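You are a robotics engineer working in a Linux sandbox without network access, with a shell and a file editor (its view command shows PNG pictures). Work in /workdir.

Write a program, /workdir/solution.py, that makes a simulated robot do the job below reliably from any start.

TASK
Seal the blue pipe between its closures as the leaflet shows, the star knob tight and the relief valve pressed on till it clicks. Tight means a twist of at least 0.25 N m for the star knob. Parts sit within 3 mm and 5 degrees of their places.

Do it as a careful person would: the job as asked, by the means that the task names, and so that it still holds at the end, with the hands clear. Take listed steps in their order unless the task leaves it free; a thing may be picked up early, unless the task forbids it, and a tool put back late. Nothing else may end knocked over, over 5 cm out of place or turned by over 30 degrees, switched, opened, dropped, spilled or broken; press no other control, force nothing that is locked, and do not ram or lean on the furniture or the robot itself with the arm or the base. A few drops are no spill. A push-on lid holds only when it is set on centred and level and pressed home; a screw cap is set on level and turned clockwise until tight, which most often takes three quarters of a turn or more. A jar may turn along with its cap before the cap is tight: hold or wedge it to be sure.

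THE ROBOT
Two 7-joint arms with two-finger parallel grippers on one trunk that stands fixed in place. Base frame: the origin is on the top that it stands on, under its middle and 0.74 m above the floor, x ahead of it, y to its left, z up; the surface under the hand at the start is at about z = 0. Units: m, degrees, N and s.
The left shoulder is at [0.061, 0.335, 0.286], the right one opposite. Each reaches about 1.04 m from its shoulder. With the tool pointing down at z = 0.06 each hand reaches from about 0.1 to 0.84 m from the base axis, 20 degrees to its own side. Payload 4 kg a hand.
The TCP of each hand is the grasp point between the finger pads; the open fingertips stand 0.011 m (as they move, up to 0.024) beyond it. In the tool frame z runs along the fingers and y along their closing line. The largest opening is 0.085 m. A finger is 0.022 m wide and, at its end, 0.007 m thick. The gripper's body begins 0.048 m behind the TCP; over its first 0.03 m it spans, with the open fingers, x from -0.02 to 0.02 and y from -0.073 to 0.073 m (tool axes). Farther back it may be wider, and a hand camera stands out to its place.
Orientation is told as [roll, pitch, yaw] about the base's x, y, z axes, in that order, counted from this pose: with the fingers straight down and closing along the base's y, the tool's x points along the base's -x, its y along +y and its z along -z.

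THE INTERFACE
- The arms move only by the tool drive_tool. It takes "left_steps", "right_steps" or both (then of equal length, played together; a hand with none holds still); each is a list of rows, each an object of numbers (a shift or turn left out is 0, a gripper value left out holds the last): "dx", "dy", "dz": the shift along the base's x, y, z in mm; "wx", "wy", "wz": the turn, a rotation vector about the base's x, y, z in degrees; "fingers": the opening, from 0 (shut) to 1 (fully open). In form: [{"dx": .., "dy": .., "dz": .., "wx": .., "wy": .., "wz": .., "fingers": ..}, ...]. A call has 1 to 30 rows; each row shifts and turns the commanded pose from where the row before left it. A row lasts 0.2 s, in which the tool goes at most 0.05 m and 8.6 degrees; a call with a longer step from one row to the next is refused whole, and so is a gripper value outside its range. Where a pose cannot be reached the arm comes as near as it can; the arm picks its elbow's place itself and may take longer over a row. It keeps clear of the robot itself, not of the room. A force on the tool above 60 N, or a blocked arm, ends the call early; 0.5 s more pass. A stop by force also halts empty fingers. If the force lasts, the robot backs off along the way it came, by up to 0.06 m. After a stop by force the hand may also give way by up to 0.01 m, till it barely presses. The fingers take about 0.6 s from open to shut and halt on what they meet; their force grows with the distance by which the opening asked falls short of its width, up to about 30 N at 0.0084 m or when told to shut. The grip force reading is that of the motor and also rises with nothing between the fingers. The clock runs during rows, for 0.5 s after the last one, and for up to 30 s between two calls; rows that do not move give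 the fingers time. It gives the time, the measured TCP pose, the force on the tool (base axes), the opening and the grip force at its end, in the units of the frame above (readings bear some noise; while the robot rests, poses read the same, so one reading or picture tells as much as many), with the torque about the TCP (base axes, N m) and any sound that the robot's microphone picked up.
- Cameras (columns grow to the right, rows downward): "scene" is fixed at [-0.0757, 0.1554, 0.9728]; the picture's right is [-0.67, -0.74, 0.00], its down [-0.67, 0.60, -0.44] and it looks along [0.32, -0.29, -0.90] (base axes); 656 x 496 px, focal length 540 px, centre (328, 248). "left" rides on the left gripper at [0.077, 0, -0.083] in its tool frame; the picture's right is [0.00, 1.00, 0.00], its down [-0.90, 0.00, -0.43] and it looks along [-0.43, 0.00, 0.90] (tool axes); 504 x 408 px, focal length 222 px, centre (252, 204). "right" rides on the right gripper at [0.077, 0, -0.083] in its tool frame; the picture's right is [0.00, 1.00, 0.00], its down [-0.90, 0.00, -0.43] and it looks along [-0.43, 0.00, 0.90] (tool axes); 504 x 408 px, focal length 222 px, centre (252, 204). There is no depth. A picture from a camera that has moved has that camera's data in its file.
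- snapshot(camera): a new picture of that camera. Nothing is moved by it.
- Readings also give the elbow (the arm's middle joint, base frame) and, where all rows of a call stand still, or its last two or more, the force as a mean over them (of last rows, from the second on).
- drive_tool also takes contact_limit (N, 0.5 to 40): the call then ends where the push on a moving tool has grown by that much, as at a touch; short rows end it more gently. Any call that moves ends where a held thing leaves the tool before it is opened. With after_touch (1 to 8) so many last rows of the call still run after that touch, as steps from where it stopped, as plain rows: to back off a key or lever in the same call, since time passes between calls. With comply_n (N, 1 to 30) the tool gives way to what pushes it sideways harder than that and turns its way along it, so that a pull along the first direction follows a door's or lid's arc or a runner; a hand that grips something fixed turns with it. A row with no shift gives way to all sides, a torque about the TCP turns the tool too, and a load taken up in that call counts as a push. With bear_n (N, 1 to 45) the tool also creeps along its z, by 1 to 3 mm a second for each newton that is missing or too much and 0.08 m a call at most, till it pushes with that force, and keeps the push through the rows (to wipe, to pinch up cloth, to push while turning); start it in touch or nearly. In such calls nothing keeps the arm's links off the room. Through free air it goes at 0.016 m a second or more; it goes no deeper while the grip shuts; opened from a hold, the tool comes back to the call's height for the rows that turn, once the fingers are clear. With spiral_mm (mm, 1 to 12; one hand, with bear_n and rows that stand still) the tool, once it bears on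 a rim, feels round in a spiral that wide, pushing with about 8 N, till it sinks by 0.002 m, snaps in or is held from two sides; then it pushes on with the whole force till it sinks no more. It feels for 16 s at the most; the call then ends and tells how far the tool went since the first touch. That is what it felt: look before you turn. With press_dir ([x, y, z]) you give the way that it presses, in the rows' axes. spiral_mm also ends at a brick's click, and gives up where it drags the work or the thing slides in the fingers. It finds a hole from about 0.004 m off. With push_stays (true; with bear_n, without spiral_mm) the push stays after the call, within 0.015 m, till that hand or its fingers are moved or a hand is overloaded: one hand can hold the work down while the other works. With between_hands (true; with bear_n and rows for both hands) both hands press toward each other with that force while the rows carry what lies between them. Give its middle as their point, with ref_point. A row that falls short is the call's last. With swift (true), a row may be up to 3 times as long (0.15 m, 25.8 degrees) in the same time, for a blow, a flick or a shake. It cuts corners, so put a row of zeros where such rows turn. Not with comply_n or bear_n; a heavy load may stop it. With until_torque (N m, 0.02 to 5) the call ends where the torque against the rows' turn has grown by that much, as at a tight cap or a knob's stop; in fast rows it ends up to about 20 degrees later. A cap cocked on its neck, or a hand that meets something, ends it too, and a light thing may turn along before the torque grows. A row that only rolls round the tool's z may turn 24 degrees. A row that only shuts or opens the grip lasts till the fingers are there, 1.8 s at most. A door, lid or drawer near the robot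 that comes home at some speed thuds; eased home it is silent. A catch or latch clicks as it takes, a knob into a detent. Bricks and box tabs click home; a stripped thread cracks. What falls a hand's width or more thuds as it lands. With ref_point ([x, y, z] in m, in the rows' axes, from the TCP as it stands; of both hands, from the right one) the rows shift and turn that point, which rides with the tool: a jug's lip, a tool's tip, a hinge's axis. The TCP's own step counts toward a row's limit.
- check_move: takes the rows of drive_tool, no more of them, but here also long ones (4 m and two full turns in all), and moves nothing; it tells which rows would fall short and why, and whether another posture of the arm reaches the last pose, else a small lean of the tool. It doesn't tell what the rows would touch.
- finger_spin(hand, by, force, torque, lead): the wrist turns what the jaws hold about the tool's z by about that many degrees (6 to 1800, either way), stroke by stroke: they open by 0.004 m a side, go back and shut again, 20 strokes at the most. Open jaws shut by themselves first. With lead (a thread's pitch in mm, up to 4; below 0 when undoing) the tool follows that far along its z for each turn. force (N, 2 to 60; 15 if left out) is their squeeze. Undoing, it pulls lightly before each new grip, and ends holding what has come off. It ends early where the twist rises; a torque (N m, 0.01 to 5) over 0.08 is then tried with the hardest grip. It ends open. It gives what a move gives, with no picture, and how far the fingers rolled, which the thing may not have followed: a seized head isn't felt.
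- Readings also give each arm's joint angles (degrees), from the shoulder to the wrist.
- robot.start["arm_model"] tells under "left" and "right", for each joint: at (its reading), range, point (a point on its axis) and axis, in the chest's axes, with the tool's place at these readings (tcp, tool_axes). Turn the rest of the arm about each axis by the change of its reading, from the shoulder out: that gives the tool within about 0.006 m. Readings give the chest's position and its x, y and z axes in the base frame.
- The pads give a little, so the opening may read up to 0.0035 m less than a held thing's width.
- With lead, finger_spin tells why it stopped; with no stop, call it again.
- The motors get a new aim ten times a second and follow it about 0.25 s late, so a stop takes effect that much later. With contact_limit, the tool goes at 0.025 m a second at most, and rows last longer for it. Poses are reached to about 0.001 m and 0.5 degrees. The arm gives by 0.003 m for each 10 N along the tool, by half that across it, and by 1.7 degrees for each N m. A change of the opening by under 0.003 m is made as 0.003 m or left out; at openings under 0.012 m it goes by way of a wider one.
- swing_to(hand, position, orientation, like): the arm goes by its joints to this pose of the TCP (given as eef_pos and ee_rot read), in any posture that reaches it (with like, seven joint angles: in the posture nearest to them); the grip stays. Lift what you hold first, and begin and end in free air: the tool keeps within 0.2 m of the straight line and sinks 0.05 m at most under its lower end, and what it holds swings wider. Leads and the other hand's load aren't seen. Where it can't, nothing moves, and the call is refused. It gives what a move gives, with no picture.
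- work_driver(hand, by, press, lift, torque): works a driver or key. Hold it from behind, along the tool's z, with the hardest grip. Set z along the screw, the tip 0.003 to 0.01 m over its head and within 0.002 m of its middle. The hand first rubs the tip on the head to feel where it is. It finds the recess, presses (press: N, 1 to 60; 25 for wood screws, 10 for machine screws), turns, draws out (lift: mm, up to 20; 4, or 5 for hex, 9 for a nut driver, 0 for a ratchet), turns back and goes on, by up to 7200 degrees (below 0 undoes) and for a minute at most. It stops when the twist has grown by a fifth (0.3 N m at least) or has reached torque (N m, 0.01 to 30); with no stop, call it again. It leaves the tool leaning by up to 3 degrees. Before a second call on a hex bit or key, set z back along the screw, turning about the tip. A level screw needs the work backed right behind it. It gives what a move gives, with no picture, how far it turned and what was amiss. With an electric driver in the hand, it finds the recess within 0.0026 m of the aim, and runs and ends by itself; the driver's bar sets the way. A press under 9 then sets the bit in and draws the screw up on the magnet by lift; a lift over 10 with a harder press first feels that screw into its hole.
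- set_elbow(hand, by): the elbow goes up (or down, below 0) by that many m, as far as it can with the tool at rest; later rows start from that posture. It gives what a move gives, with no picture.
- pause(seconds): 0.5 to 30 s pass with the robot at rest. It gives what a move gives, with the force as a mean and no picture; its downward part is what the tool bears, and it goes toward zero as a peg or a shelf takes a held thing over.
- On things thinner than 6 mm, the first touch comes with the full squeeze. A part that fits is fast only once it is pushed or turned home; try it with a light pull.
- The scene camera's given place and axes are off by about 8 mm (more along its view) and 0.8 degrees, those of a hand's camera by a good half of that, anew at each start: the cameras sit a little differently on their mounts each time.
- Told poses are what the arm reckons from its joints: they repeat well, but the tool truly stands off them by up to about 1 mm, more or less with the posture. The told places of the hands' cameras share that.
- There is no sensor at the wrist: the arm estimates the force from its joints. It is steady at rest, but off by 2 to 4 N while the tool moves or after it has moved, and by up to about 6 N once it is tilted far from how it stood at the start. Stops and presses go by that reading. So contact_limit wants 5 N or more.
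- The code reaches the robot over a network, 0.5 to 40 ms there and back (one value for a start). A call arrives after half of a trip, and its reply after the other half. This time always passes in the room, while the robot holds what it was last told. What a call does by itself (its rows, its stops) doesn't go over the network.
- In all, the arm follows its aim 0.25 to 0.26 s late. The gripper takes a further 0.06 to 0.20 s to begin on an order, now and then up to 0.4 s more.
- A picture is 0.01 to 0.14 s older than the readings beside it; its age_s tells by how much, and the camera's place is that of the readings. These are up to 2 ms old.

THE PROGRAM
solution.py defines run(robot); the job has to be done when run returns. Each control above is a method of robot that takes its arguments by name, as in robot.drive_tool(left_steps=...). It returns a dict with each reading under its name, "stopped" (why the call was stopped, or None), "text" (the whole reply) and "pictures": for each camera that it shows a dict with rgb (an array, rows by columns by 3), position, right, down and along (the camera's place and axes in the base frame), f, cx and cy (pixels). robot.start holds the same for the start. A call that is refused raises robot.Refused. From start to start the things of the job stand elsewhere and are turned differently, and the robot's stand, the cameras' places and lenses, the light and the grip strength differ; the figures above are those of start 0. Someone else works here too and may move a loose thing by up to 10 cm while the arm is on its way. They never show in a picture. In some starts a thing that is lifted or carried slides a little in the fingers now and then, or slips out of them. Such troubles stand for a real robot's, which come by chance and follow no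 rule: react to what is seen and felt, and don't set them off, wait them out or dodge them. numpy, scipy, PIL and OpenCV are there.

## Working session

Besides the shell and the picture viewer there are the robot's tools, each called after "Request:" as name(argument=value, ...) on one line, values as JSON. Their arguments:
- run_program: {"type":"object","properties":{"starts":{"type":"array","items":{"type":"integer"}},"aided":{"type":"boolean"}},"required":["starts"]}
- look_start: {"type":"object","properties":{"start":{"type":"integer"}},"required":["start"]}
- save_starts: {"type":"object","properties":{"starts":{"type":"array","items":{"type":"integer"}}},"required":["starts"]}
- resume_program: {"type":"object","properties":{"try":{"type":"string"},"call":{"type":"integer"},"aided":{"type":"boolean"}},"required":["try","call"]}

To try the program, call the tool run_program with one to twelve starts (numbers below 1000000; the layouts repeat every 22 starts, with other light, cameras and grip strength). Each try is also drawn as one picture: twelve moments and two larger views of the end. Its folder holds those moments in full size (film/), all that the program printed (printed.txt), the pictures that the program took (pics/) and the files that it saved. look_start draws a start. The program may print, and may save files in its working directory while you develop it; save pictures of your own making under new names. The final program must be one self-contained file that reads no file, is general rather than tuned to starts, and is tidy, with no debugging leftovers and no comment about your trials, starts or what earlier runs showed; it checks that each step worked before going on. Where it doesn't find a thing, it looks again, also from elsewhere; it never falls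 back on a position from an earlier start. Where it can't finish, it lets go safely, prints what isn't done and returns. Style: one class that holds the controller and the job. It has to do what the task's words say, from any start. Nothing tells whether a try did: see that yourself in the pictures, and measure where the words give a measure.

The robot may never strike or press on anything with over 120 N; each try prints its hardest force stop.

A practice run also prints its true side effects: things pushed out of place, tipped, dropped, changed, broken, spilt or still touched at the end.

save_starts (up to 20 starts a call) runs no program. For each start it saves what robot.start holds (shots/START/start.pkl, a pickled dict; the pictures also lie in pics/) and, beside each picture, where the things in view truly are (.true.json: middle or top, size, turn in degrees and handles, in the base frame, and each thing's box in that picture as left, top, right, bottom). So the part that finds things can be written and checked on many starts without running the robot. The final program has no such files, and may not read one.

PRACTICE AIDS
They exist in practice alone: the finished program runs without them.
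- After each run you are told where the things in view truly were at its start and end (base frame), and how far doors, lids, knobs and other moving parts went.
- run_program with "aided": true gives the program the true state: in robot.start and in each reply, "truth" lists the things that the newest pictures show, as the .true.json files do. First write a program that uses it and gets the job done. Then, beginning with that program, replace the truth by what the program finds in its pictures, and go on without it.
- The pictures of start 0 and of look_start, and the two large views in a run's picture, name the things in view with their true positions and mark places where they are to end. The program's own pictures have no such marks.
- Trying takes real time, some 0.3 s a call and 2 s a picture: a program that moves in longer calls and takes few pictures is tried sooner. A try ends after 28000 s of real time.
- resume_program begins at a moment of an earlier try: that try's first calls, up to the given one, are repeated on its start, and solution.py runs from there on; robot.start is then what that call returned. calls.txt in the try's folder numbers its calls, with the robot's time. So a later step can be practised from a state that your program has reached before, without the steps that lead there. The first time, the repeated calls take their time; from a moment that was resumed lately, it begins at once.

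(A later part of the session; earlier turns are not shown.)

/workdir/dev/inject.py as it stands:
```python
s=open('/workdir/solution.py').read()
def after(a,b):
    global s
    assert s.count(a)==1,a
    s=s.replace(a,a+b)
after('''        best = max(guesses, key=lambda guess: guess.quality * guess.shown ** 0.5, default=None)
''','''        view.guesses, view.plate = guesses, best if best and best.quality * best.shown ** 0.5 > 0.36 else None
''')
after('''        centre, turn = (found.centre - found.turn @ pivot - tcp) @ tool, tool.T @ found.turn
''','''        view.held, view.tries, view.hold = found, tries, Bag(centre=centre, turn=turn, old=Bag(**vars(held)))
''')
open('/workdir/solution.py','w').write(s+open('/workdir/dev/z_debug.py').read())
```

Request:
run_program(starts=[105,109,104,1,2,3,4,5,6,7], aided=true)

```text
start 105: the program ran to its end; ended at 605 s after 294 calls; force stops 0; side effects: none; picture: runs/049_start105/film.png
truly, at the start (base frame, m): bottom closure middle [0.181, 0.196, 0.094], turned 144.0 degrees; pipe seal middle [-0.037, 0.335, 0.008], turned -122.0 degrees; filler core middle [0.192, 0.355, 0.065], turned -72.0 degrees; test pipe middle [0.122, 0.438, 0.06], turned -61.0 degrees; pipe seal middle [0.149, -0.047, 0.008], turned -91.0 degrees; top closure middle [-0.013, -0.114, 0.01], turned -83.0 degrees; star knob middle [0.09, 0.056, 0.012], turned -80.0 degrees; relief valve middle [0.255, -0.121, 0.011], turned 146.0 degrees; leaflet middle [0.461, 0.255, 0.133], turned -99.0 degrees; reagent bottle middle [0.54, -0.29, 0.078], turned -105.0 degrees
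truly, at the end (base frame, m): bottom closure middle [0.181, 0.196, 0.094], turned 144.0 degrees; pipe seal middle [0.198, 0.184, 0.028], turned -31.0 degrees; test pipe middle [0.198, 0.184, 0.088], turned -91.0 degrees; top closure middle [0.199, 0.183, 0.162], turned -7.0 degrees; star knob middle [0.051, 0.056, 0.012], turned -83.0 degrees; relief valve middle [0.255, -0.121, 0.011], turned 146.0 degrees; core peg middle [0.192, 0.355, 0.016], turned -72.0 degrees
Setback: there is no free way for the left arm
Setback: the star knob is not where it was
Setback: no hand gets to the star knob
Setback: no hand gets to the star knob
Setback: no hand gets to the star knob
Setback: no hand gets to the star knob
Setback: no hand gets to the star knob
Setback: no hand gets to the star knob
Setback: no hand gets to the star knob
Not done: star knob, relief valve

start 109: the program ran to its end; ended at 698 s after 351 calls; force stops 0; side effects: none; picture: runs/049_start109/film.png
truly, at the start (base frame, m): 
truly, at the end (base frame, m): bottom closure middle [0.179, 0.055, 0.094], turned -103.0 degrees; pipe seal middle [0.184, 0.076, 0.028], turned 9.0 degrees; test pipe middle [0.183, 0.077, 0.088], turned -26.0 degrees; top closure middle [0.184, 0.077, 0.162], turned 26.0 degrees; star knob middle [0.184, 0.077, 0.183], turned 62.0 degrees; relief valve middle [0.166, -0.001, 0.048], turned 136.0 degrees; leaflet middle [0.374, 0.15, 0.133], turned -91.0 degrees; core peg middle [0.193, 0.289, 0.016], turned -110.0 degrees
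TEST star knob aside 4
Setback: the star knob does not go into its place
TEST relief valve slid 3
Setback: the relief valve does not go into its place
The pipe is sealed, the star knob is tight and the relief valve is on.

start 104: the program ran to its end; ended at 641 s after 279 calls; force stops 0; side effects: none; picture: runs/049_start104/film.png
truly, at the start (base frame, m): bottom closure middle [0.219, -0.053, 0.094], turned 31.0 degrees; pipe seal middle [0.234, -0.247, 0.008], turned -4.0 degrees; filler core middle [0.019, -0.209, 0.065], turned 123.0 degrees; test pipe middle [0.19, -0.341, 0.06], turned -103.0 degrees; pipe seal middle [0.149, 0.159, 0.008], turned 65.0 degrees; top closure middle [0.308, 0.205, 0.01], turned 60.0 degrees; star knob middle [0.076, 0.149, 0.012], turned 107.0 degrees; relief valve middle [0.205, 0.227, 0.011], turned -4.0 degrees
truly, at the end (base frame, m): bottom closure middle [0.218, -0.053, 0.094], turned 31.0 degrees; pipe seal middle [0.199, -0.065, 0.028], turned -31.0 degrees; test pipe middle [0.199, -0.065, 0.088], turned -148.0 degrees; pipe seal middle [0.199, -0.065, 0.148], turned 45.0 degrees; top closure middle [0.199, -0.065, 0.162], turned 60.0 degrees; star knob middle [0.199, -0.065, 0.183], turned -168.0 degrees; relief valve middle [0.267, -0.024, 0.049], turned 31.0 degrees
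Setback: the star knob is not where it was
TEST star knob aside 4
TEST relief valve swivel -8
The pipe is sealed, the star knob is tight and the relief valve is on.

start 1: the program ran to its end; ended at 920 s after 454 calls; force stops 0; side effects: none; picture: runs/049_start1/film.png
truly, at the start (base frame, m): bottom closure middle [0.179, 0.08, 0.094], turned 104.0 degrees; pipe seal middle [0.166, 0.234, 0.008], turned -52.0 degrees; filler core middle [0.267, 0.328, 0.065], turned -75.0 degrees; test pipe middle [0.185, 0.314, 0.06], turned -52.0 degrees; pipe seal middle [0.204, -0.081, 0.008], turned -112.0 degrees; top closure middle [0.126, -0.164, 0.01], turned -18.0 degrees; star knob middle [0.332, -0.086, 0.012], turned -75.0 degrees; leaflet middle [0.51, 0.09, 0.133], turned -99.0 degrees; reagent bottle middle [0.59, -0.34, 0.078], turned -105.0 degrees; core peg middle [0.267, 0.328, 0.016], turned -75.0 degrees
truly, at the end (base frame, m): bottom closure middle [0.179, 0.08, 0.094], turned 104.0 degrees; pipe seal middle [0.184, 0.058, 0.028], turned -25.0 degrees; test pipe middle [0.184, 0.058, 0.088], turned -22.0 degrees; top closure middle [0.185, 0.058, 0.162], turned 47.0 degrees; star knob middle [0.185, 0.058, 0.183], turned -85.0 degrees; relief valve middle [0.165, 0.136, 0.048], turned 45.0 degrees; core peg middle [0.267, 0.327, 0.016], turned -75.0 degrees
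Setback: the pipe slipped out of the hand
Setback: it found no way there; nothing moved
Setback: it found no way there; nothing moved
Setback: it found no way there; nothing moved
Setback: it found no way there; nothing moved
Setback: the top closure is not where it was
Setback: the top closure slipped out of the hand
TEST star knob aside 4
Setback: the star knob does not go into its place
TEST relief valve swivel 15
Setback: the left hand cannot put the relief valve down there
Setback: the left hand cannot put the relief valve down there
The pipe is sealed, the star knob is tight and the relief valve is on.

start 2: the program ran to its end; ended at 647 s after 300 calls; force stops 0; side effects: none; picture: runs/049_start2/film.png
truly, at the start (base frame, m): bottom closure middle [0.209, 0.013, 0.094], turned -110.0 degrees; pipe seal middle [0.029, 0.245, 0.008], turned 88.0 degrees; filler core middle [0.053, 0.139, 0.065], turned -82.0 degrees; test pipe middle [0.163, 0.208, 0.06], turned 48.0 degrees; pipe seal middle [0.079, -0.102, 0.008], turned -110.0 degrees; top closure middle [-0.008, -0.205, 0.01], turned -102.0 degrees; star knob middle [0.242, -0.171, 0.012], turned -91.0 degrees; relief valve middle [0.147, -0.269, 0.02], turned -102.0 degrees; leaflet middle [0.416, -0.059, 0.133], turned -97.0 degrees; reagent bottle middle [0.54, -0.39, 0.078], turned -105.0 degrees; retain box middle [0.54, -0.57, 0.038], turned -93.0 degrees
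truly, at the end (base frame, m): bottom closure middle [0.209, 0.013, 0.094], turned -110.0 degrees; pipe seal middle [0.216, 0.034, 0.028], turned -79.0 degrees; test pipe middle [0.215, 0.034, 0.088], turned -27.0 degrees; pipe seal middle [0.216, 0.034, 0.148], turned -77.0 degrees; top closure middle [0.216, 0.034, 0.162], turned 18.0 degrees; star knob middle [0.216, 0.034, 0.183], turned -46.0 degrees; relief valve middle [0.189, -0.041, 0.048], turned 94.0 degrees; reagent bottle middle [0.54, -0.39, 0.078], turned -105.0 degrees; leaflet middle [0.416, -0.059, 0.133], turned -97.0 degrees; retain box middle [0.54, -0.57, 0.038], turned -93.0 degrees
TEST star knob aside -4
Setback: the star knob does not go into its place
TEST relief valve swivel -8
The pipe is sealed, the star knob is tight and the relief valve is on.

start 3: the program ran to its end; ended at 605 s after 293 calls; force stops 0; side effects: none; picture: runs/049_start3/film.png
truly, at the start (base frame, m): bottom closure middle [0.27, -0.331, 0.094], turned 102.0 degrees; pipe seal middle [0.142, -0.236, 0.008], turned -107.0 degrees; filler core middle [0.175, -0.117, 0.065], turned -59.0 degrees; test pipe middle [0.059, -0.143, 0.06], turned -29.0 degrees; pipe seal middle [0.36, -0.502, 0.008], turned -64.0 degrees; top closure middle [0.417, -0.557, 0.01], turned -21.0 degrees; star knob middle [0.425, -0.392, 0.012], turned -25.0 degrees; relief valve middle [0.439, -0.47, 0.011], turned 23.0 degrees; leaflet middle [0.431, -0.103, 0.133], turned -35.0 degrees
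truly, at the end (base frame, m): bottom closure middle [0.27, -0.331, 0.094], turned 102.0 degrees; pipe seal middle [0.275, -0.353, 0.028], turned -62.0 degrees; test pipe middle [0.274, -0.353, 0.088], turned 41.0 degrees; pipe seal middle [0.274, -0.352, 0.148], turned -50.0 degrees; top closure middle [0.275, -0.353, 0.162], turned -81.0 degrees; star knob middle [0.275, -0.353, 0.183], turned -28.0 degrees; relief valve middle [0.259, -0.274, 0.048], turned 106.0 degrees; core peg middle [0.175, -0.117, 0.016], turned -59.0 degrees; leaflet middle [0.431, -0.103, 0.133], turned -35.0 degrees
TEST star knob aside 4
Setback: the star knob does not go into its place
Setback: the star knob is not where it was
TEST relief valve swivel -8
The pipe is sealed, the star knob is tight and the relief valve is on.

start 4: the program ran to its end; ended at 670 s after 315 calls; force stops 0; side effects: none; picture: runs/049_start4/film.png
truly, at the start (base frame, m): bottom closure middle [0.145, -0.063, 0.094], turned -101.0 degrees; pipe seal middle [0.055, 0.118, 0.008], turned 10.0 degrees; filler core middle [0.265, 0.109, 0.065], turned -69.0 degrees; test pipe middle [0.163, 0.187, 0.06], turned -89.0 degrees; pipe seal middle [0.003, -0.163, 0.008], turned -103.0 degrees; top closure middle [0.165, -0.39, 0.01], turned -113.0 degrees; star knob middle [0.2, -0.26, 0.012], turned 99.0 degrees; relief valve middle [0.355, -0.338, 0.011], turned -138.0 degrees; leaflet middle [0.477, 0.038, 0.133], turned -76.0 degrees; core peg middle [0.265, 0.109, 0.016], turned -69.0 degrees; reagent bottle middle [0.59, -0.54, 0.078], turned -105.0 degrees; retain box middle [0.59, -0.72, 0.038], turned -93.0 degrees
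truly, at the end (base frame, m): bottom closure middle [0.145, -0.062, 0.094], turned -101.0 degrees; pipe seal middle [0.15, -0.041, 0.028], turned 16.0 degrees; test pipe middle [0.149, -0.041, 0.088], turned 31.0 degrees; top closure middle [0.15, -0.041, 0.162], turned -83.0 degrees; star knob middle [0.149, -0.041, 0.183], turned 56.0 degrees; relief valve middle [0.135, -0.119, 0.048], turned -31.0 degrees; leaflet middle [0.477, 0.038, 0.133], turned -76.0 degrees; core peg middle [0.265, 0.109, 0.016], turned -69.0 degrees
TEST star knob aside 4
Setback: the star knob does not go into its place
TEST relief valve swivel -15
The pipe is sealed, the star knob is tight and the relief valve is on.

start 5: the program ran to its end; ended at 719 s after 343 calls; force stops 0; side effects: none; picture: runs/049_start5/film.png
truly, at the start (base frame, m): bottom closure middle [0.172, 0.024, 0.094], turned -76.0 degrees; pipe seal middle [0.035, 0.15, 0.008], turned -109.0 degrees; filler core middle [0.221, 0.171, 0.065], turned -86.0 degrees; test pipe middle [0.158, 0.341, 0.06], turned -49.0 degrees; pipe seal middle [0.058, -0.095, 0.008], turned -60.0 degrees; top closure middle [0.011, -0.196, 0.01], turned 5.0 degrees; star knob middle [0.3, -0.117, 0.012], turned -115.0 degrees; relief valve middle [0.136, -0.115, 0.011], turned 151.0 degrees; leaflet middle [0.43, 0.18, 0.133], turned -102.0 degrees; reagent bottle middle [0.54, -0.39, 0.078], turned -105.0 degrees; core peg middle [0.221, 0.171, 0.016], turned -86.0 degrees
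truly, at the end (base frame, m): bottom closure middle [0.172, 0.025, 0.094], turned -76.0 degrees; test pipe middle [0.167, 0.045, 0.088], turned -38.0 degrees; top closure middle [0.167, 0.045, 0.162], turned 109.0 degrees; star knob middle [0.167, 0.046, 0.183], turned -147.0 degrees; relief valve middle [0.186, -0.032, 0.048], turned 177.0 degrees; leaflet middle [0.43, 0.18, 0.133], turned -102.0 degrees; reagent bottle middle [0.54, -0.39, 0.078], turned -105.0 degrees; retain box middle [0.54, -0.57, 0.038], turned -93.0 degrees
TEST star knob aside -4
Setback: the star knob does not go into its place
TEST relief valve swivel 8
Setback: the relief valve slipped out of the hand
The pipe is sealed, the star knob is tight and the relief valve is on.

start 6: the program ran to its end; ended at 838 s after 392 calls; force stops 0; side effects: none; picture: runs/049_start6/film.png
truly, at the start (base frame, m): bottom closure middle [0.193, 0.079, 0.094], turned -68.0 degrees; pipe seal middle [0.04, 0.133, 0.008], turned 25.0 degrees; filler core middle [0.246, 0.294, 0.065], turned -119.0 degrees; test pipe middle [0.233, 0.401, 0.06], turned 28.0 degrees; pipe seal middle [0.145, -0.093, 0.008], turned -112.0 degrees; top closure middle [0.13, -0.168, 0.01], turned -104.0 degrees; star knob middle [0.242, -0.108, 0.012], turned -99.0 degrees; relief valve middle [0.335, -0.104, 0.011], turned 68.0 degrees; leaflet middle [0.471, 0.124, 0.133], turned -89.0 degrees; reagent bottle middle [0.59, -0.34, 0.078], turned -105.0 degrees; core peg middle [0.246, 0.294, 0.016], turned -119.0 degrees
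truly, at the end (base frame, m): bottom closure middle [0.193, 0.079, 0.094], turned -68.0 degrees; pipe seal middle [0.184, 0.1, 0.028], turned 14.0 degrees; test pipe middle [0.185, 0.1, 0.088], turned 73.0 degrees; top closure middle [0.185, 0.1, 0.162], turned -89.0 degrees; star knob middle [0.185, 0.1, 0.183], turned 171.0 degrees; relief valve middle [0.081, -0.019, 0.011], turned 15.0 degrees; leaflet middle [0.471, 0.124, 0.133], turned -89.0 degrees; core peg middle [0.246, 0.293, 0.016], turned -119.0 degrees
TEST star knob aside -4
Setback: the star knob does not go into its place
TEST relief valve aside 4
Setback: the relief valve is not on its post
Setback: something is in the way of the left hand
Setback: no hand gets to the relief valve
Setback: no hand gets to the relief valve
Setback: no hand gets to the relief valve
Setback: no hand gets to the relief valve
Setback: no hand gets to the relief valve
Setback: no hand gets to the relief valve
Not done: relief valve

start 7: the program ran to its end; ended at 777 s after 388 calls; force stops 0; side effects: none; picture: runs/049_start7/film.png
truly, at the start (base frame, m): bottom closure middle [0.157, -0.199, 0.094], turned -91.0 degrees; pipe seal middle [0.042, -0.111, 0.008], turned -60.0 degrees; filler core middle [0.191, 0.059, 0.065], turned -129.0 degrees; test pipe middle [0.174, -0.045, 0.06], turned 45.0 degrees; pipe seal middle [0.008, -0.227, 0.008], turned -100.0 degrees; top closure middle [0.059, -0.438, 0.01], turned -87.0 degrees; star knob middle [0.269, -0.273, 0.012], turned -147.0 degrees; relief valve middle [0.198, -0.394, 0.011], turned -70.0 degrees; reagent bottle middle [0.54, -0.59, 0.078], turned -105.0 degrees; leaflet middle [0.464, -0.266, 0.133], turned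 -102.0 degrees; retain box middle [0.54, -0.77, 0.038], turned -93.0 degrees
truly, at the end (base frame, m): bottom closure middle [0.157, -0.199, 0.094], turned -91.0 degrees; pipe seal middle [0.157, -0.177, 0.028], turned 101.0 degrees; test pipe middle [0.158, -0.177, 0.088], turned 29.0 degrees; top closure middle [0.158, -0.177, 0.162], turned 18.0 degrees; star knob middle [0.158, -0.177, 0.183], turned -163.0 degrees; relief valve middle [0.157, -0.257, 0.048], turned -165.0 degrees; leaflet middle [0.464, -0.266, 0.133], turned -102.0 degrees
Setback: something is in the way of the left hand
TEST star knob aside -4
Setback: the star knob does not go into its place
TEST relief valve swivel -8
Setback: the relief valve does not go into its place
The pipe is sealed, the star knob is tight and the relief valve is on.
```

```bash
cd /workdir; ls; ls runs | tail -15; wc -l src/*.py; cat dev/mk.sh; grep "Setback\|SEAT\|ADOPT\|STEP\|PLAN" runs/049_start6/debug.txt | tail -40
```

```text
dev
pics
runs
shots
solution.py
src
start0
046_start110
047_start104
047_start105
047_start109
048_start105
049_start1
049_start104
049_start105
049_start109
049_start2
049_start3
049_start4
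049_start5
049_start6
049_start7
   644 src/a_head.py
   132 src/b_robot.py
   185 src/c_see.py
   290 src/d_move.py
   643 src/e_job.py
  1894 total
#!/bin/bash
cd /workdir; cat src/[a-e]_*.py > solution.py
[ "$1" = final ] || python3 dev/inject.py
python3 -c "import ast;ast.parse(open('/workdir/solution.py').read())" && awk 'length>120{print FILENAME": "FNR" too long"}' src/*.py
      SEAT pipe foot 27.9 (rest 28.0, home 28.0) q0.84 s1.00 [-0.1  0.5] tilt 0  e[ 0.5 -0.1 -0.1]
STEP upper seal 165.8
  PLAN upper seal [146.1 -93.6   8. ] left cost 1.26 pick 0.20 drop 0.50 tilt 0 slant 0 [ 78.3  39.7  -0.  108.9   0.   31.4  11.7]
      SEAT upper seal foot 138.4 (rest 140.0, home 140.0) q0.66 s0.56 [ 0.2 -0. ] tilt 0  e[-0.1  1.1 -1.6]
STEP top closure 210.4
  PLAN top closure [ 130.  -167.8   10. ] left cost 0.88 pick 0.10 drop 0.40 tilt 0 slant 0 [ 81.8  46.1  -0.   94.5   0.   39.5 -96.8]
      SEAT top closure foot 151.8 (rest 152.0, home 152.0) q0.73 s1.00 [-0.1  0.3] tilt 0  e[-0.7 -0.2 -0.2]
STEP star knob 247.3
  PLAN star knob [ 241.5 -108.2   11.5] left cost 0.57 pick 0.06 drop 0.24 tilt 0 slant 0 [ 67.3  42.9  -0.  100.4   0.   36.8 -58.2]
Setback: the star knob does not go into its place
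STEP star knob 312.4
  PLAN star knob [285.7 131.2  11.5] right cost 0.97 pick 0.53 drop 0.12 tilt 0 slant 0 [ 63.8  46.2  -0.   92.    0.   41.8 -18.5]
      SEAT star knob foot 179.5 (rest 179.0, home 172.0) q0.86 s1.00 [-0.  -0.4] tilt 0  e[ 0.2  0.4 -0. ]
      SEAT star knob foot 171.9 (rest 179.0, home 172.0) q0.82 s1.00 [-0.1 -0.3] tilt 0  e[ 0.1 -0.6  0.4]
STEP relief valve 559.2
  PLAN relief valve [ 334.3 -103.7   11.2] right cost 3.14 pick 0.61 drop 0.48 tilt 25 slant 65 [47.6 47.6  0.  98.2 10.1 58.1 13.6]
Setback: the relief valve is not on its post
STEP relief valve 619.1
  PLAN relief valve [187.7  41.5  31.2] none None
  PLAN relief valve [106.8 -11.8  11.2] none None
Setback: something is in the way of the left hand
STEP relief valve 701.5
  PLAN relief valve [ 95.8 -15.   11.2] none None
  PLAN relief valve [ 81.2 -19.   11.2] none None
Setback: no hand gets to the relief valve
STEP relief valve 753.7
  PLAN relief valve [ 80.7 -19.3  11.2] none None
Setback: no hand gets to the relief valve
STEP relief valve 779.9
  PLAN relief valve [ 81.  -18.6  11.2] none None
Setback: no hand gets to the relief valve
STEP relief valve 784.9
  PLAN relief valve [ 80.7 -18.   11.2] none None
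Setback: no hand gets to the relief valve
STEP relief valve 795.5
  PLAN relief valve [ 81.8 -20.   11.2] none None
Setback: no hand gets to the relief valve
STEP relief valve 830.5
  PLAN relief valve [ 82.1 -19.3  11.2] none None
Setback: no hand gets to the relief valve
```

```bash
cd /workdir; cat src/e_job.py
```

```text
    # Planning grips

    def on_post(self, post, height):
        """The point at this height on the axis of the rod or the nipple."""
        return self.plate.centre + self.plate.turn @ (post.x, 0, height)

    def place(self, step):
        """Where the step's part belongs."""
        return Bag(centre=self.on_post(step.post, step.foot + step.kind.length / 2), turn=step.turn)

    def opening(self, step):
        """How wide the fingers are as they come down around a part. After failures they make do with less room."""
        return step.width + (0.018 if self.failures < 2 else 0.01)

    def approaches(self, hand, positions, rotations, height, width, obstacles):
        """The ways for a hand to come straight down by this height to one of the poses, with what each costs.

        Ways near a posture that proved a dead end cost more, and after failures chance has a say in the costs.
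        """
        arm = self.arms[hand]
        joints, index = self.postures(arm, positions, rotations)
        if not len(joints):
            return []
        paths, room = self.track(arm, joints, height * UP)
        gaps = self.gaps(hand, paths.reshape(-1, 7), width, obstacles, False).reshape(*paths.shape[:2], -1).min(1)
        costs = np.exp(-gaps.clip(0) / 0.012).sum(1) + 2 * np.exp(-room / 0.15)
        costs += 0.5 * self.failures * self.random.random(len(costs))
        for dead_end in self.dead_ends[hand]:
            costs += 2 * np.exp(-((np.abs(paths - dead_end) @ LEVERS).min(1) / 0.15) ** 2)
        return [Bag(cost=costs[i], path=paths[i], rotation=rotations[index[i]])
                for i in np.flatnonzero((room > 0.05) & (gaps.min(1) > 0.003))]

    def deliveries(self, step, hold, goal, obstacles):
        """The ways to bring a part, so held, down to the goal."""
        rotation, yaws = righted(hold, goal, FINGERS_DOWN), np.arange(0, 360, 15)
        if lies(goal.turn):
            yaws = [heading(goal.turn[:, 2]) - heading(rotation @ hold.turn[:, 2])]
        rotations, height = turned(yaws) @ rotation, CRUISE + step.kind.length / 2 - goal.centre[2]
        return self.approaches(hold.hand, goal.centre - rotations @ hold.centre, rotations, height,
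                               step.width + 0.012, obstacles)

    def plan(self, step, thing, goal, slants):
        """The best way to take the thing so that the same hand can bring it to the goal (if any), or None.

        A camera that looks right along the part cannot tell its height, so such holds cost more.
        """
        top, best = thing.turn @ step.turn[2], None
        sides = [1] if not step.kind.alike else [-1, 1] if lies(thing.turn) else [np.sign(top[2])]
        at_thing, at_goal = self.surroundings(thing), self.surroundings()
        for hand, slant, side in product(HANDS, slants, sides):
            rotations = stances(thing, side * top, slant)
            if not len(rotations):
                continue
            hold = hold_for(step, hand, slant, lies(thing.turn))
            off_axis = np.linalg.norm(np.cross(self.mounts[hand].origin - hold.centre, hold.turn[:, 2]))
            picks = self.approaches(hand, thing.centre - rotations @ hold.centre, rotations, CRUISE,
                                    self.opening(step), at_thing)
            for pick, drop in product(picks, self.deliveries(step, hold, goal, at_goal) if picks and goal else picks):
                way = np.abs(pick.path[-1] - self.joints(hand)) + np.abs(pick.path[-1] - drop.path[-1])
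                tilt = max(angle_between(end.rotation[:, 2], -UP) for end in (pick, drop))
                cost = pick.cost + drop.cost + tilt / 45 + 0.2 * way @ LEVERS + 2 * np.exp(-(off_axis / 0.02) ** 2)
                if not best or cost < best.cost:
                    best = Bag(cost=cost, thing=thing, top=side * top, hold=hold, pick=pick, drop=drop)
        return best

    # Taking a part

    def take(self, step, plan):
        """Comes down on the part in stages, measuring it anew at each, and lifts it.

        A neighbour may hide the part from very near, so after a failure the sighting of the stage before will do.
        """
        hand, thing, rotation, top = plan.hold.hand, plan.thing, plan.pick.rotation, plan.top
        opening = self.opening(step)
        self.clear_way(hand, np.vstack([plan.pick.path[[0, -1]], plan.drop.path[[0, -1]]]), FULL_OPENING)
        self.grip(hand, FULL_OPENING)
        self.travel(hand, plan.pick.path[-1])
        for height in (0.14, 0.06, 0.0, 0.0):
            trusted = thing.in_sight and self.failures
            self.look(hand)
            thing = self.follow(thing)
            if lies(thing.turn):
                axis = thing.turn[:, 2] * np.sign(thing.turn[:, 2] @ top)
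                rotation, top = turned(heading(axis) - heading(top)) @ rotation, axis
            elif step.kind is KNOB and height > 0.1:
                rotation = turned((heading(thing.turn[:, 0]) - heading(rotation[:, 1]) + 18) % 36 - 18) @ rotation
            position = thing.centre - rotation @ plan.hold.centre
            self.check_way(hand, position, opening, self.surroundings(thing))
            if height < 0.1 and self.width(hand) > opening + 0.004:
                self.grip(hand, opening)
            if height == 0 and not (thing.in_sight or trusted):
                raise self.dead_end(hand, "the %s is not to be seen" % step.kind.name)
            if self.position(hand)[2] > position[2] + height + 0.01:
                if self.drive(hand, position + height * UP, rotation, **({} if height else {"contact_limit": 12})):
                    raise Setback(self.state["stopped"])
        self.settle(hand, position, rotation)
        self.loose.remove(thing)
        self.grasp(step, plan.hold, thing.centre)
        self.rise(hand)
        self.look(hand)

    def close_on(self, step, hand):
        """Shuts the hand and makes sure that it has something as wide as the part."""
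        self.grip(hand, step.squeeze)
        if not -0.009 < self.width(hand) - step.width < 0.004 or self.grip_force(hand) < 1:
            self.grip(hand, self.opening(step))
            raise Setback("the grip on the %s failed" % step.kind.name)

    def grasp(self, step, hold, centre):
        """Takes hold of the part whose middle is at this place."""
        hand = hold.hand
        self.close_on(step, hand)
        self.hold, self.clicked = hold, False
        self.held = Bag(centre=(centre - self.position(hand)) @ self.rotation(hand) * (1, 0, 1), turn=hold.turn,
                        hand=hand, kind=step.kind, step=step, width=self.width(hand), force=self.grip_force(hand),
                        setbacks=0)

    def follow(self, thing):
        """The newest sighting of a thing that is expected to rest as before."""
        for other in self.loose:
            if same_rest(other, thing) and np.linalg.norm(other.centre - thing.centre) < 0.025:
                return other
        self.search_around = thing.centre
        raise Setback("the %s is not where it was" % thing.kind.name)

    def notice_held(self, view):
        """Measures how the part has slid down or swivelled between the pads. Only a clear change is believed."""
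        held, kind = self.held, self.held.kind
        tcp, tool = self.position(held.hand), self.rotation(held.hand)
        narrowed = min((self.width(held.hand) + 0.0003) / held.step.width, 1) if kind is SEAL else 1
        squeezed = held.turn.T @ np.diag([1, narrowed, 1]) @ held.turn
        pivot = UP * np.clip((0.015 * UP - held.centre) @ held.turn[:, 2], -kind.length / 2, kind.length / 2)
        bodies = [body(shape.colour, *(piece @ squeezed - pivot for piece in shape.pieces), kind=shape.kind)
                  for shape in kind.bodies + [VALVE_TO_SHOULDER] * (kind is VALVE)]
        start, frame, tries = tcp + tool @ (held.centre + held.turn @ pivot), turned(heading(tool[:, 1]) - 90), []
        end_on = abs(unit(start - view.origin) @ tool @ held.turn[:, 2]) > 0.9
        wariness = 2 if end_on or kind is VALVE else 1  # Shiny sides fade from the picture at grazing angles.
        for slip, spin in product(SLIPS, kind.spins):
            found = fit(view, bodies, start - slip.drop * UP, tool @ turned(0, slip.swivel) @ held.turn @ turned(spin),
                        [*slip.spread, 0.3 * (kind is KNOB)], frame, slip.reaches)
            sunk = start[2] - found.centre[2]
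            found.credit = found.quality - wariness * slip.doubt - max(8 * sunk, -30 * sunk)
            tries.append(found)
        found = max(tries, key=lambda found: found.credit)
        centre, turn = (found.centre - found.turn @ pivot - tcp) @ tool, tool.T @ found.turn
        swung = max(kind.length / 2, kind.radius) * (turn - held.turn)[:, 2]
        moved = np.linalg.norm(centre - held.centre + [swung, -swung], axis=1).max()
        if found.credit > 0.35 and moved > wariness * 0.002:
            held.centre, held.turn = centre, turn
        cover(view, [tcp + tool @ held.centre + 1.1 * kind.corners @ (tool @ held.turn).T], 0)

    # Putting a part in its place

    def carry(self, step, goal):
        """Brings the held part above the goal."""
        hand = self.held.hand
        ways = self.deliveries(step, self.held, goal, self.surroundings())
        if not ways:
            raise Setback("the %s hand cannot put the %s down there" % (hand, step.kind.name))
        for way in ways:
            way.cost += 0.2 * np.abs(way.path[-1] - self.joints(hand)) @ LEVERS
            way.cost += self.airway(hand, way.path[[0, -1]])[:, -1].min() < 0.055
        way = min(ways, key=lambda way: way.cost)
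        self.clear_way(hand, way.path[[0, -1]], FULL_OPENING)
        self.travel(hand, way.path[-1])

    def pose_for(self, step, height, aside=0):
        """The tool's pose that holds the part upright around its post, with its foot at this height."""
        hold = self.held or self.hold
        rotation = righted(hold, step, self.rotation(hold.hand))
        return self.on_post(step.post, height + step.kind.length / 2) + aside - rotation @ hold.centre, rotation

    def foot_height(self):
        held = self.held
        return (self.position(held.hand) + self.rotation(held.hand) @ held.centre)[2] - held.kind.length / 2

    def guided(self, step):
        """Whether the held part is a snug one that is already on its post."""
        return not step.play and self.foot_height() < step.post.top

    def align(self, step, aside=0):
        """Centres the held part on its post by a new picture, unless the post already guides it."""
        hand = self.held.hand
        self.look(hand)
        position, rotation = self.pose_for(step, self.foot_height(), aside)
        if np.linalg.norm(position - self.position(hand)) > 0.03 or self.plate.error > 0.008:
            raise Setback("the base plate is not where it was")
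        if not self.guided(step):
            self.settle(hand, position, rotation)

    def lower(self, step, height, force, aside=0):
        """Lowers the held part until its foot is at this height, and tells whether it met something first."""
        hand = self.held.hand
        position, rotation = self.pose_for(step, height, aside)
        if self.guided(step):
            position, rotation = self.position(hand) + (height - self.foot_height()) * UP, None
        return self.drive(hand, position, rotation, stride=0.005, contact_limit=force)

    def arrived(self, step):
        """Whether the held part has stopped where it rests. One that stands proud may be on or beside its post."""
        above = self.foot_height() - step.rest
        if step.rest == step.foot or step.kind is VALVE and self.clicked:
            return above < 0.004
        return abs(above) < 0.002

    def insert(self, step):
        """Lowers the held part over its post until it rests, feeling around where it catches."""
        hand, entry = self.held.hand, max(step.post.top + 0.008, step.rest + 0.02)
        self.align(step)
        self.check_way(hand, self.pose_for(step, step.foot)[0], step.width + 0.012, self.surroundings())
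        if self.foot_height() > entry:
            self.lower(step, entry, 8)
        for aside in [0, *0.0017 * AROUND]:
            self.align(step, aside)
            if self.foot_height() > step.rest + 0.04:
                if not self.lower(step, step.rest + 0.025, 8, aside):
                    self.align(step, aside)
            if self.foot_height() < step.rest + 0.04:
                self.lower(step, step.rest - 0.012, step.force, aside)
            if step.catches and self.foot_height() < step.rim + 0.002:
                self.call("drive_tool", **{hand + "_steps": [{}] * 2}, bear_n=10, spiral_mm=3, press_dir=[0, 0, -1])
            if self.arrived(step):
                return
            self.drive(hand, self.position(hand) + max(step.rest + 0.018 - self.foot_height(), 0.012) * UP,
                       stride=0.005)
        self.held.setbacks += 1
        raise Setback("the %s does not go into its place" % step.name)

    def release(self, step):
        self.held = None
        self.grip(self.hold.hand, step.width + 0.012)

    def inspect(self, step, play=0.0):
        """Where a picture shows the part on its post, if need be from higher up. A part not there is a setback."""
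        hand, lean = self.hold.hand, 0.02 + 0.5 * play / step.kind.length
        spread = [0.0007 + play / 3] * 2 + [0.005, lean, lean, 0.3 * (step.kind is KNOB)]
        starts = list(product((0, 0.008, 0.016), 0.7 * play * AROUND[:7 if play else 1], step.kind.spins))
        for attempt in range(3):
            if attempt:
                self.drive(hand, self.position(hand) + 0.03 * UP, stride=0.01)
            view, place = self.look(hand), self.place(step)
            tries = [fit(view, step.kind.bodies, place.centre + lift * UP + aside, place.turn @ turned(spin), spread,
                         floor=step.rim) for lift, aside, spin in starts]
            found = max(tries, key=lambda found: found.quality - 3 * np.linalg.norm(found.centre - place.centre))
            found.foot = found.centre[2] - step.kind.length / 2
            if found.quality > 0.3:
                return found
        self.seated.remove(step)
        self.lose(step.kind, place.centre)
        raise Setback("the %s is not on its post" % step.name)

    def reach_for(self, step):
        """Brings the open hand down around a part that sits on its post, and tells where its middle is."""
        hand, opening, rotation = self.hold.hand, self.opening(step), self.pose_for(step, step.rest)[1]
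        self.grip(hand, opening)
        for height in (0.03, 0.0):
            centre = self.inspect(step, step.play).centre
            position = centre - rotation @ self.hold.centre + height * UP
            self.check_way(hand, position, opening, self.surroundings())
            if self.drive(hand, position, rotation, stride=0.005, contact_limit=8):
                raise Setback("the hand does not get to the %s" % step.name)
< truncated lines 263-356 >
...[0.15] * len(self.landmarks), 900) @ self.landmarks
        spots += (self.random.random(len(spots)) ** 3 * self.depth(spots))[:, None] * self.wall.turn[:, 1]
        room, middle = self.room(spots).min(1), self.plate.centre if self.plate else self.landmarks.mean(0)
        order = np.argsort(np.linalg.norm(spots - middle, axis=1) - 2 * np.minimum(room, 0.1))
        chosen = []
        for spot in spots[order][room[order] > 0.06]:
            if all(np.linalg.norm(spot - other) > 0.07 for other in chosen):
                chosen.append(spot)
        return chosen

    def put_down(self, step, goal):
        """Stands or lays the held part on the bench."""
        hand = self.held.hand
        self.carry(step, goal)
        self.look(hand)
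        rotation = righted(self.held, goal, self.rotation(hand))
        position = goal.centre - rotation @ self.held.centre
        self.check_way(hand, position, step.width + 0.012, self.surroundings())
        self.settle(hand, position + 0.025 * UP, rotation)
        self.drive(hand, position - 0.001 * UP, rotation, stride=0.005, contact_limit=6)
        self.release(step)
        self.loose.append(Bag(**vars(goal), error=0.003, credit=0.5, lead=0.15, ring=0))
        self.look(hand)
        self.rise(hand)

    def strokes(self, thing):
        """The strokes of the shut fingertips that move a part toward free room, their starts counted from its middle.

        A slender part that lies is rolled, and any other is pushed at its foot, one on its rim rather so that it tips.
        """
        kind, axis, corners = thing.kind, thing.turn[:, 2], thing.kind.corners @ thing.turn.T
        on_side, crest = abs(axis[2]) < 0.5, corners[:, 2].max()
        rolls = on_side and kind.slender
        for yaw in (90, 270) if rolls else range(0, 360, 20):
            way = turned(heading(axis) + yaw)[:, 0]
            shift = way * (0.022 if rolls else 0.055)
            line = thing.centre + np.linspace(0, 0.8, 5)[:, None] * shift
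            room = self.room(line, thing)
            if rolls:
                starts = [(crest + 0.01) * UP + along * kind.length * axis - 0.004 * way for along in (0, 0.3, -0.3)]
            else:
                behind = ((corners @ way).min() - 0.016) * way
                floor = PLATE_TOP * (wedge(self.plate, PLATE_FACES[:4])(line + behind).min() < 0.014)
                height = max(floor + 0.005 - thing.centre[2], 0.003 if on_side else -1)
                starts = [behind + height * UP] * int(height < crest - 0.004)
            if np.all(room > np.minimum(room[0], kind.radius) - 0.002):
                cost = 3 * np.exp(-room[-1] / 0.04).sum() + 10 * on_side * abs(np.cross(axis, way)[2])
                cost += sum(6 * np.exp(-((line[-1] - spot) ** 2).sum() / 0.03 ** 2) for spot in self.nudged_from)
                yield from (Bag(start=start, shift=shift, rolls=rolls, cost=cost) for start in starts)

    def plan_nudge(self, thing):
        """The best stroke that a hand can make, or None."""
        obstacles, itself, options = self.surroundings(thing), (bulk(thing), WITH_PADS), []
        for stroke, hand in product(self.strokes(thing), HANDS):
            yaws, tilts = np.meshgrid(heading(stroke.shift) + np.arange(0, 360, 30), NUDGING_TILTS)
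            rotations = pointing(yaws.ravel(), tilts.ravel())
            starts = [thing.centre + stroke.start - rotation @ toe(rotation, 0.007) for rotation in rotations]
            for way in self.approaches(hand, np.array(starts), rotations, CRUISE, 0, [*obstacles, itself]):
                way.cost += stroke.cost + angle_between(way.rotation[:, 2], -UP) / 30
                options.append(Bag(hand=hand, stroke=stroke, **vars(way)))
        return next((way for way in sorted(options, key=lambda way: way.cost)
                     if self.clearance(way.hand, way.path[0], way.stroke.shift, 0, obstacles, False) > 0.003), None)

    def nudge(self, thing):
        """Moves a part that no hand can take with the shut fingertips."""
        plan = self.plan_nudge(thing)
        if not plan:
            raise Setback("no hand gets to the %s" % thing.kind.name)
        hand, rotation, stroke = plan.hand, plan.rotation, plan.stroke
        self.clear_way(hand, plan.path[[0, -1]], FULL_OPENING)
        self.grip(hand, 0)
        self.travel(hand, plan.path[-1])
        for height in (0.1, 0.0):
            self.look(hand)
            thing = self.follow(thing)
            position = thing.centre + stroke.start - rotation @ toe(rotation, 0.007)
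            self.check_way(hand, position, 0, self.surroundings(thing))
            if self.drive(hand, position + height * UP, rotation, **({} if height else {"contact_limit": 8})):
                raise Setback(self.state["stopped"])
        for start in (position, position + stroke.shift / 2)[:1 + stroke.rolls]:
            self.check_way(hand, start + stroke.shift, 0, self.surroundings(thing))
            self.settle(hand, start, rotation)
            if stroke.rolls:
                self.drive(hand, start - 0.014 * UP, stride=0.002, contact_limit=5)
                self.drive(hand, self.position(hand) - 0.002 * UP)
            self.drive(hand, self.position(hand) + stroke.shift, stride=0.002, contact_limit=10)
            self.drive(hand, self.position(hand) + 0.01 * UP - 0.2 * stroke.shift * (not stroke.rolls), stride=0.003)
        self.loose.remove(thing)
        self.nudged_from.append(thing.centre)
        self.search_around = thing.centre + stroke.shift
        self.drive(hand, position + 0.03 * UP)
        self.rise(hand)
        self.grip(hand, FULL_OPENING)
        self.look(hand)

    def relay(self, step, thing):
        """Moves a part that no hand can take straight to its place, if possible to where one can."""
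        lying, options = lies(thing.turn) and step.kind.slender, []
        slants, turns = (LYING_SLANTS, turned(np.arange(0, 360, 30), 90)) if lying else (SLANTS, [step.turn])
        for spot in self.free_spots()[:12] if self.plan(step, thing, None, slants) else ():
            for goal in (on_spot(step.kind, spot, turn) for turn in turns):
                plan = self.plan(step, thing, goal, slants)
                if plan:
                    onward = self.plan(step, goal, self.place(step), step.slants)
                    cost = 2 * onward.cost if onward else 100 + 10 * self.random.random()
                    options.append(Bag(cost=plan.cost + cost, plan=plan, goal=goal, onward=onward))
            if any(option.onward for option in options):
                break
        if options:
            best = min(options, key=lambda option: option.cost)
            self.take(step, best.plan)
            self.put_down(step, best.goal)
        else:
            self.nudge(thing)

    def put_aside(self):
        """Gets rid of the held part without dropping it."""
        step, hand = self.held.step, self.held.hand
        turns = [step.turn, *turned(np.arange(0, 360, 60), 90)][:7 if step.kind.slender else 1]
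        for turn, spot in product(turns, self.free_spots()):
            goal = on_spot(step.kind, spot, turn)
            if self.deliveries(step, self.held, goal, self.surroundings()):
                self.put_down(step, goal)
                return
        self.drive(hand, self.position(hand) - self.foot_height() * UP, contact_limit=6)
        self.release(step)
        self.rise(hand)

    # Turning a part over

    def meet(self, offset, facing):
        """Brings the hand with the part over a free spot, and the other hand a little way in front of it.

        The offset and the facing tell the first hand's pose in the other one's tool frame once both have the part.
        """
        giver, taker, count = self.held.hand, OTHER[self.held.hand], 12000
        below = self.free_spots() or [self.position(giver) * FLAT]
        spots = self.random.choice(below, count) + self.random.uniform(0.28, 0.5, (count, 1)) * UP
        rotations = Rotation.random(count, self.random).as_matrix()
        giving, index = self.postures(self.arms[giver], spots + rotations @ offset, rotations @ facing)
        free = self.airway(giver, giving, False).min(1) > 0.025
        taking, pair = self.postures(self.arms[taker], spots[index[free]], rotations[index[free]])
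        giving, index = giving[free][pair], index[free][pair]
        paths, room = self.track(self.arms[taker], taking, -STANDOFF * rotations[index, :, 2])
        gaps = np.minimum(*(self.airway(taker, paths[:, end], False).min(1) for end in (0, -1)))
        taking, ways = paths[:, -1], []
        costs = (np.abs(giving - self.joints(giver)) + np.abs(taking - self.joints(taker))) @ LEVERS
        costs += 5 * spots[index, 2] - 2 * room + 3 * np.exp(-gaps / 0.04)
        for i in np.flatnonzero((gaps > 0.025) & (room > 0.1)):
            centres, radii = self.balls(giver, giving[[i]], self.width(giver))
            if self.apart(*self.balls(taker, taking[[i]], self.width(taker)), centres[0], radii).min() > 0.025:
                ways.append(i)
        for i in sorted(ways, key=lambda i: costs[i])[:20:5]:
            with suppress(NoWay):
                self.clear_way(giver, np.linspace(self.joints(giver), giving[i], 4), FULL_OPENING)
                self.travel(giver, giving[i])
                self.travel(taker, taking[i])
                return
        raise Setback("the hands have no room to meet")

    def hand_over(self, step):
        """Passes the held part to the other hand, which takes it from the opposite side and crosswise.

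        The first hand lets go by degrees, so that a squeezed seal does not spring out of the other.
        """
        held, giver, taker = self.held, self.held.hand, OTHER[self.held.hand]
        hold = hold_for(step, taker, 0)
        hold.centre = hold.centre + (-0.002 if step.width == 2 * step.kind.radius else 0.0005) * UP
        facing = hold.turn @ turned(-heading(held.turn[1])) @ held.turn.T
        offset = hold.centre - facing @ held.centre
        self.grip(taker, step.width + 0.018)
        self.meet(offset, facing)
        rotation = self.rotation(giver) @ facing.T
        position = self.position(giver) - rotation @ offset
        try:
            self.settle(taker, position - 0.03 * rotation[:, 2], rotation)
            if self.drive(taker, position, rotation, stride=0.005, contact_limit=8):
                raise Setback(self.state["stopped"])
            self.settle(taker, position, rotation)
            held.force = 0
            self.close_on(step, taker)
            self.held = None
            for slack in (-0.004, -0.001, 0.002, 0.018):
                self.grip(giver, held.step.width + slack)
            self.grasp(step, hold, position + rotation @ hold.centre)
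        finally:
            if not self.held:
                self.lose(step.kind, position)
            self.drive(taker, position - STANDOFF * rotation[:, 2], rotation, stride=0.01)

    def turn_over(self, step, thing):
        """Takes a part that rests upside down and stands it on the bench the right way up."""
        plan = self.plan(inverted(step), thing, None, SLANTS)
        if plan:
            self.take(inverted(step), plan)
            self.hand_over(step)
            self.put_aside()
        else:
            self.nudge(thing)

    # The job

    def fetch(self, step):
        """Finds the step's part and takes it, by way of another spot if need be."""
        self.survey([step.kind])
        things = self.believed(step.kind)
        if not (things and self.plate and self.leaflet):
            raise Setback("the %s, the base plate or the leaflet is not to be found" % step.name)
        handy = [thing for thing in things if step.kind.alike or thing.turn[2] @ step.turn[2] > -0.5]
        plans = [self.plan(step, thing, self.place(step), step.slants) for thing in handy]
        thing = (handy + [thing for thing in things if thing not in handy])[self.failures // 2 % len(things)]
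        if any(plans):
            self.take(step, min(filter(None, plans), key=lambda plan: plan.cost))
        elif thing in handy:
            self.relay(step, thing)
        else:
            self.turn_over(step, thing)

    def assemble(self, step):
        """Does whatever is left to do of a step."""
        for _ in range(3):
            if not self.held and step not in self.seated:
                self.fetch(step)
        if self.held:
            self.survey([])
            if not self.plate:
                raise Setback("the base plate is not to be found")
            self.carry(step, self.place(step))
        elif step not in self.seated:
            raise Setback("no hand can take the %s to its place" % step.name)
        self.seat(step)
        if step.kind is KNOB:
            self.tighten(step)
        if step.kind is VALVE:
            self.press_on(step)
        self.rise(self.hold.hand)

    def recover(self, step, giving_up=False):
        """Frees the empty hands, lifts both and doubts what was seen of the step's part.

        A held part that has twice given trouble is put down to be taken anew.
        """
        for hand in HANDS:
            if self.width(hand) < 0.055 and not (self.held and self.held.hand == hand):
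                self.grip(hand, 0.058)
            self.rise(hand)
        self.look("scene")
        for thing in self.believed(step.kind):
            thing.error = max(thing.error, 0.005)
        if self.held:
            self.held.setbacks += 1
            if giving_up or self.held.setbacks > 1:
                self.put_aside()

    def attempt(self, action, *arguments):
        """Tells whether the action got through."""
        try:
            action(*arguments)
        except (Setback, self.robot.Refused) as setback:
            print("Setback:", setback)
            return False
        return True

    def run(self):
        """Takes the steps in their order, each one again after a setback, until all are done or one keeps failing."""
        for camera in ("scene", *HANDS):
            self.look(camera, self.robot.start["pictures"][camera])
        for hand in HANDS:
            self.attempt(self.rise, hand)
        self.attempt(self.survey, [step.kind for step in STEPS])
        self.landmarks = np.vstack([self.feet, *(thing.centre * FLAT for thing in self.loose if thing.error < 0.005)])
        left = list(STEPS)
        while left and self.failures < 8:
            if self.attempt(self.assemble, left[0]):
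                left, self.failures = left[1:], 0
            else:
                self.failures += 1
                self.attempt(self.recover, left[0])
        if left:
            self.attempt(self.recover, left[0], True)
            print("Not done:", ", ".join(step.name for step in left))
        else:
            self.attempt(self.make_way, self.hold.hand, self.on_post(ROD, ROD.top)[None], 0.05)
            print("The pipe is sealed, the star knob is tight and the relief valve is on.")


def run(robot):
    PipeTestJob(robot).run()
```

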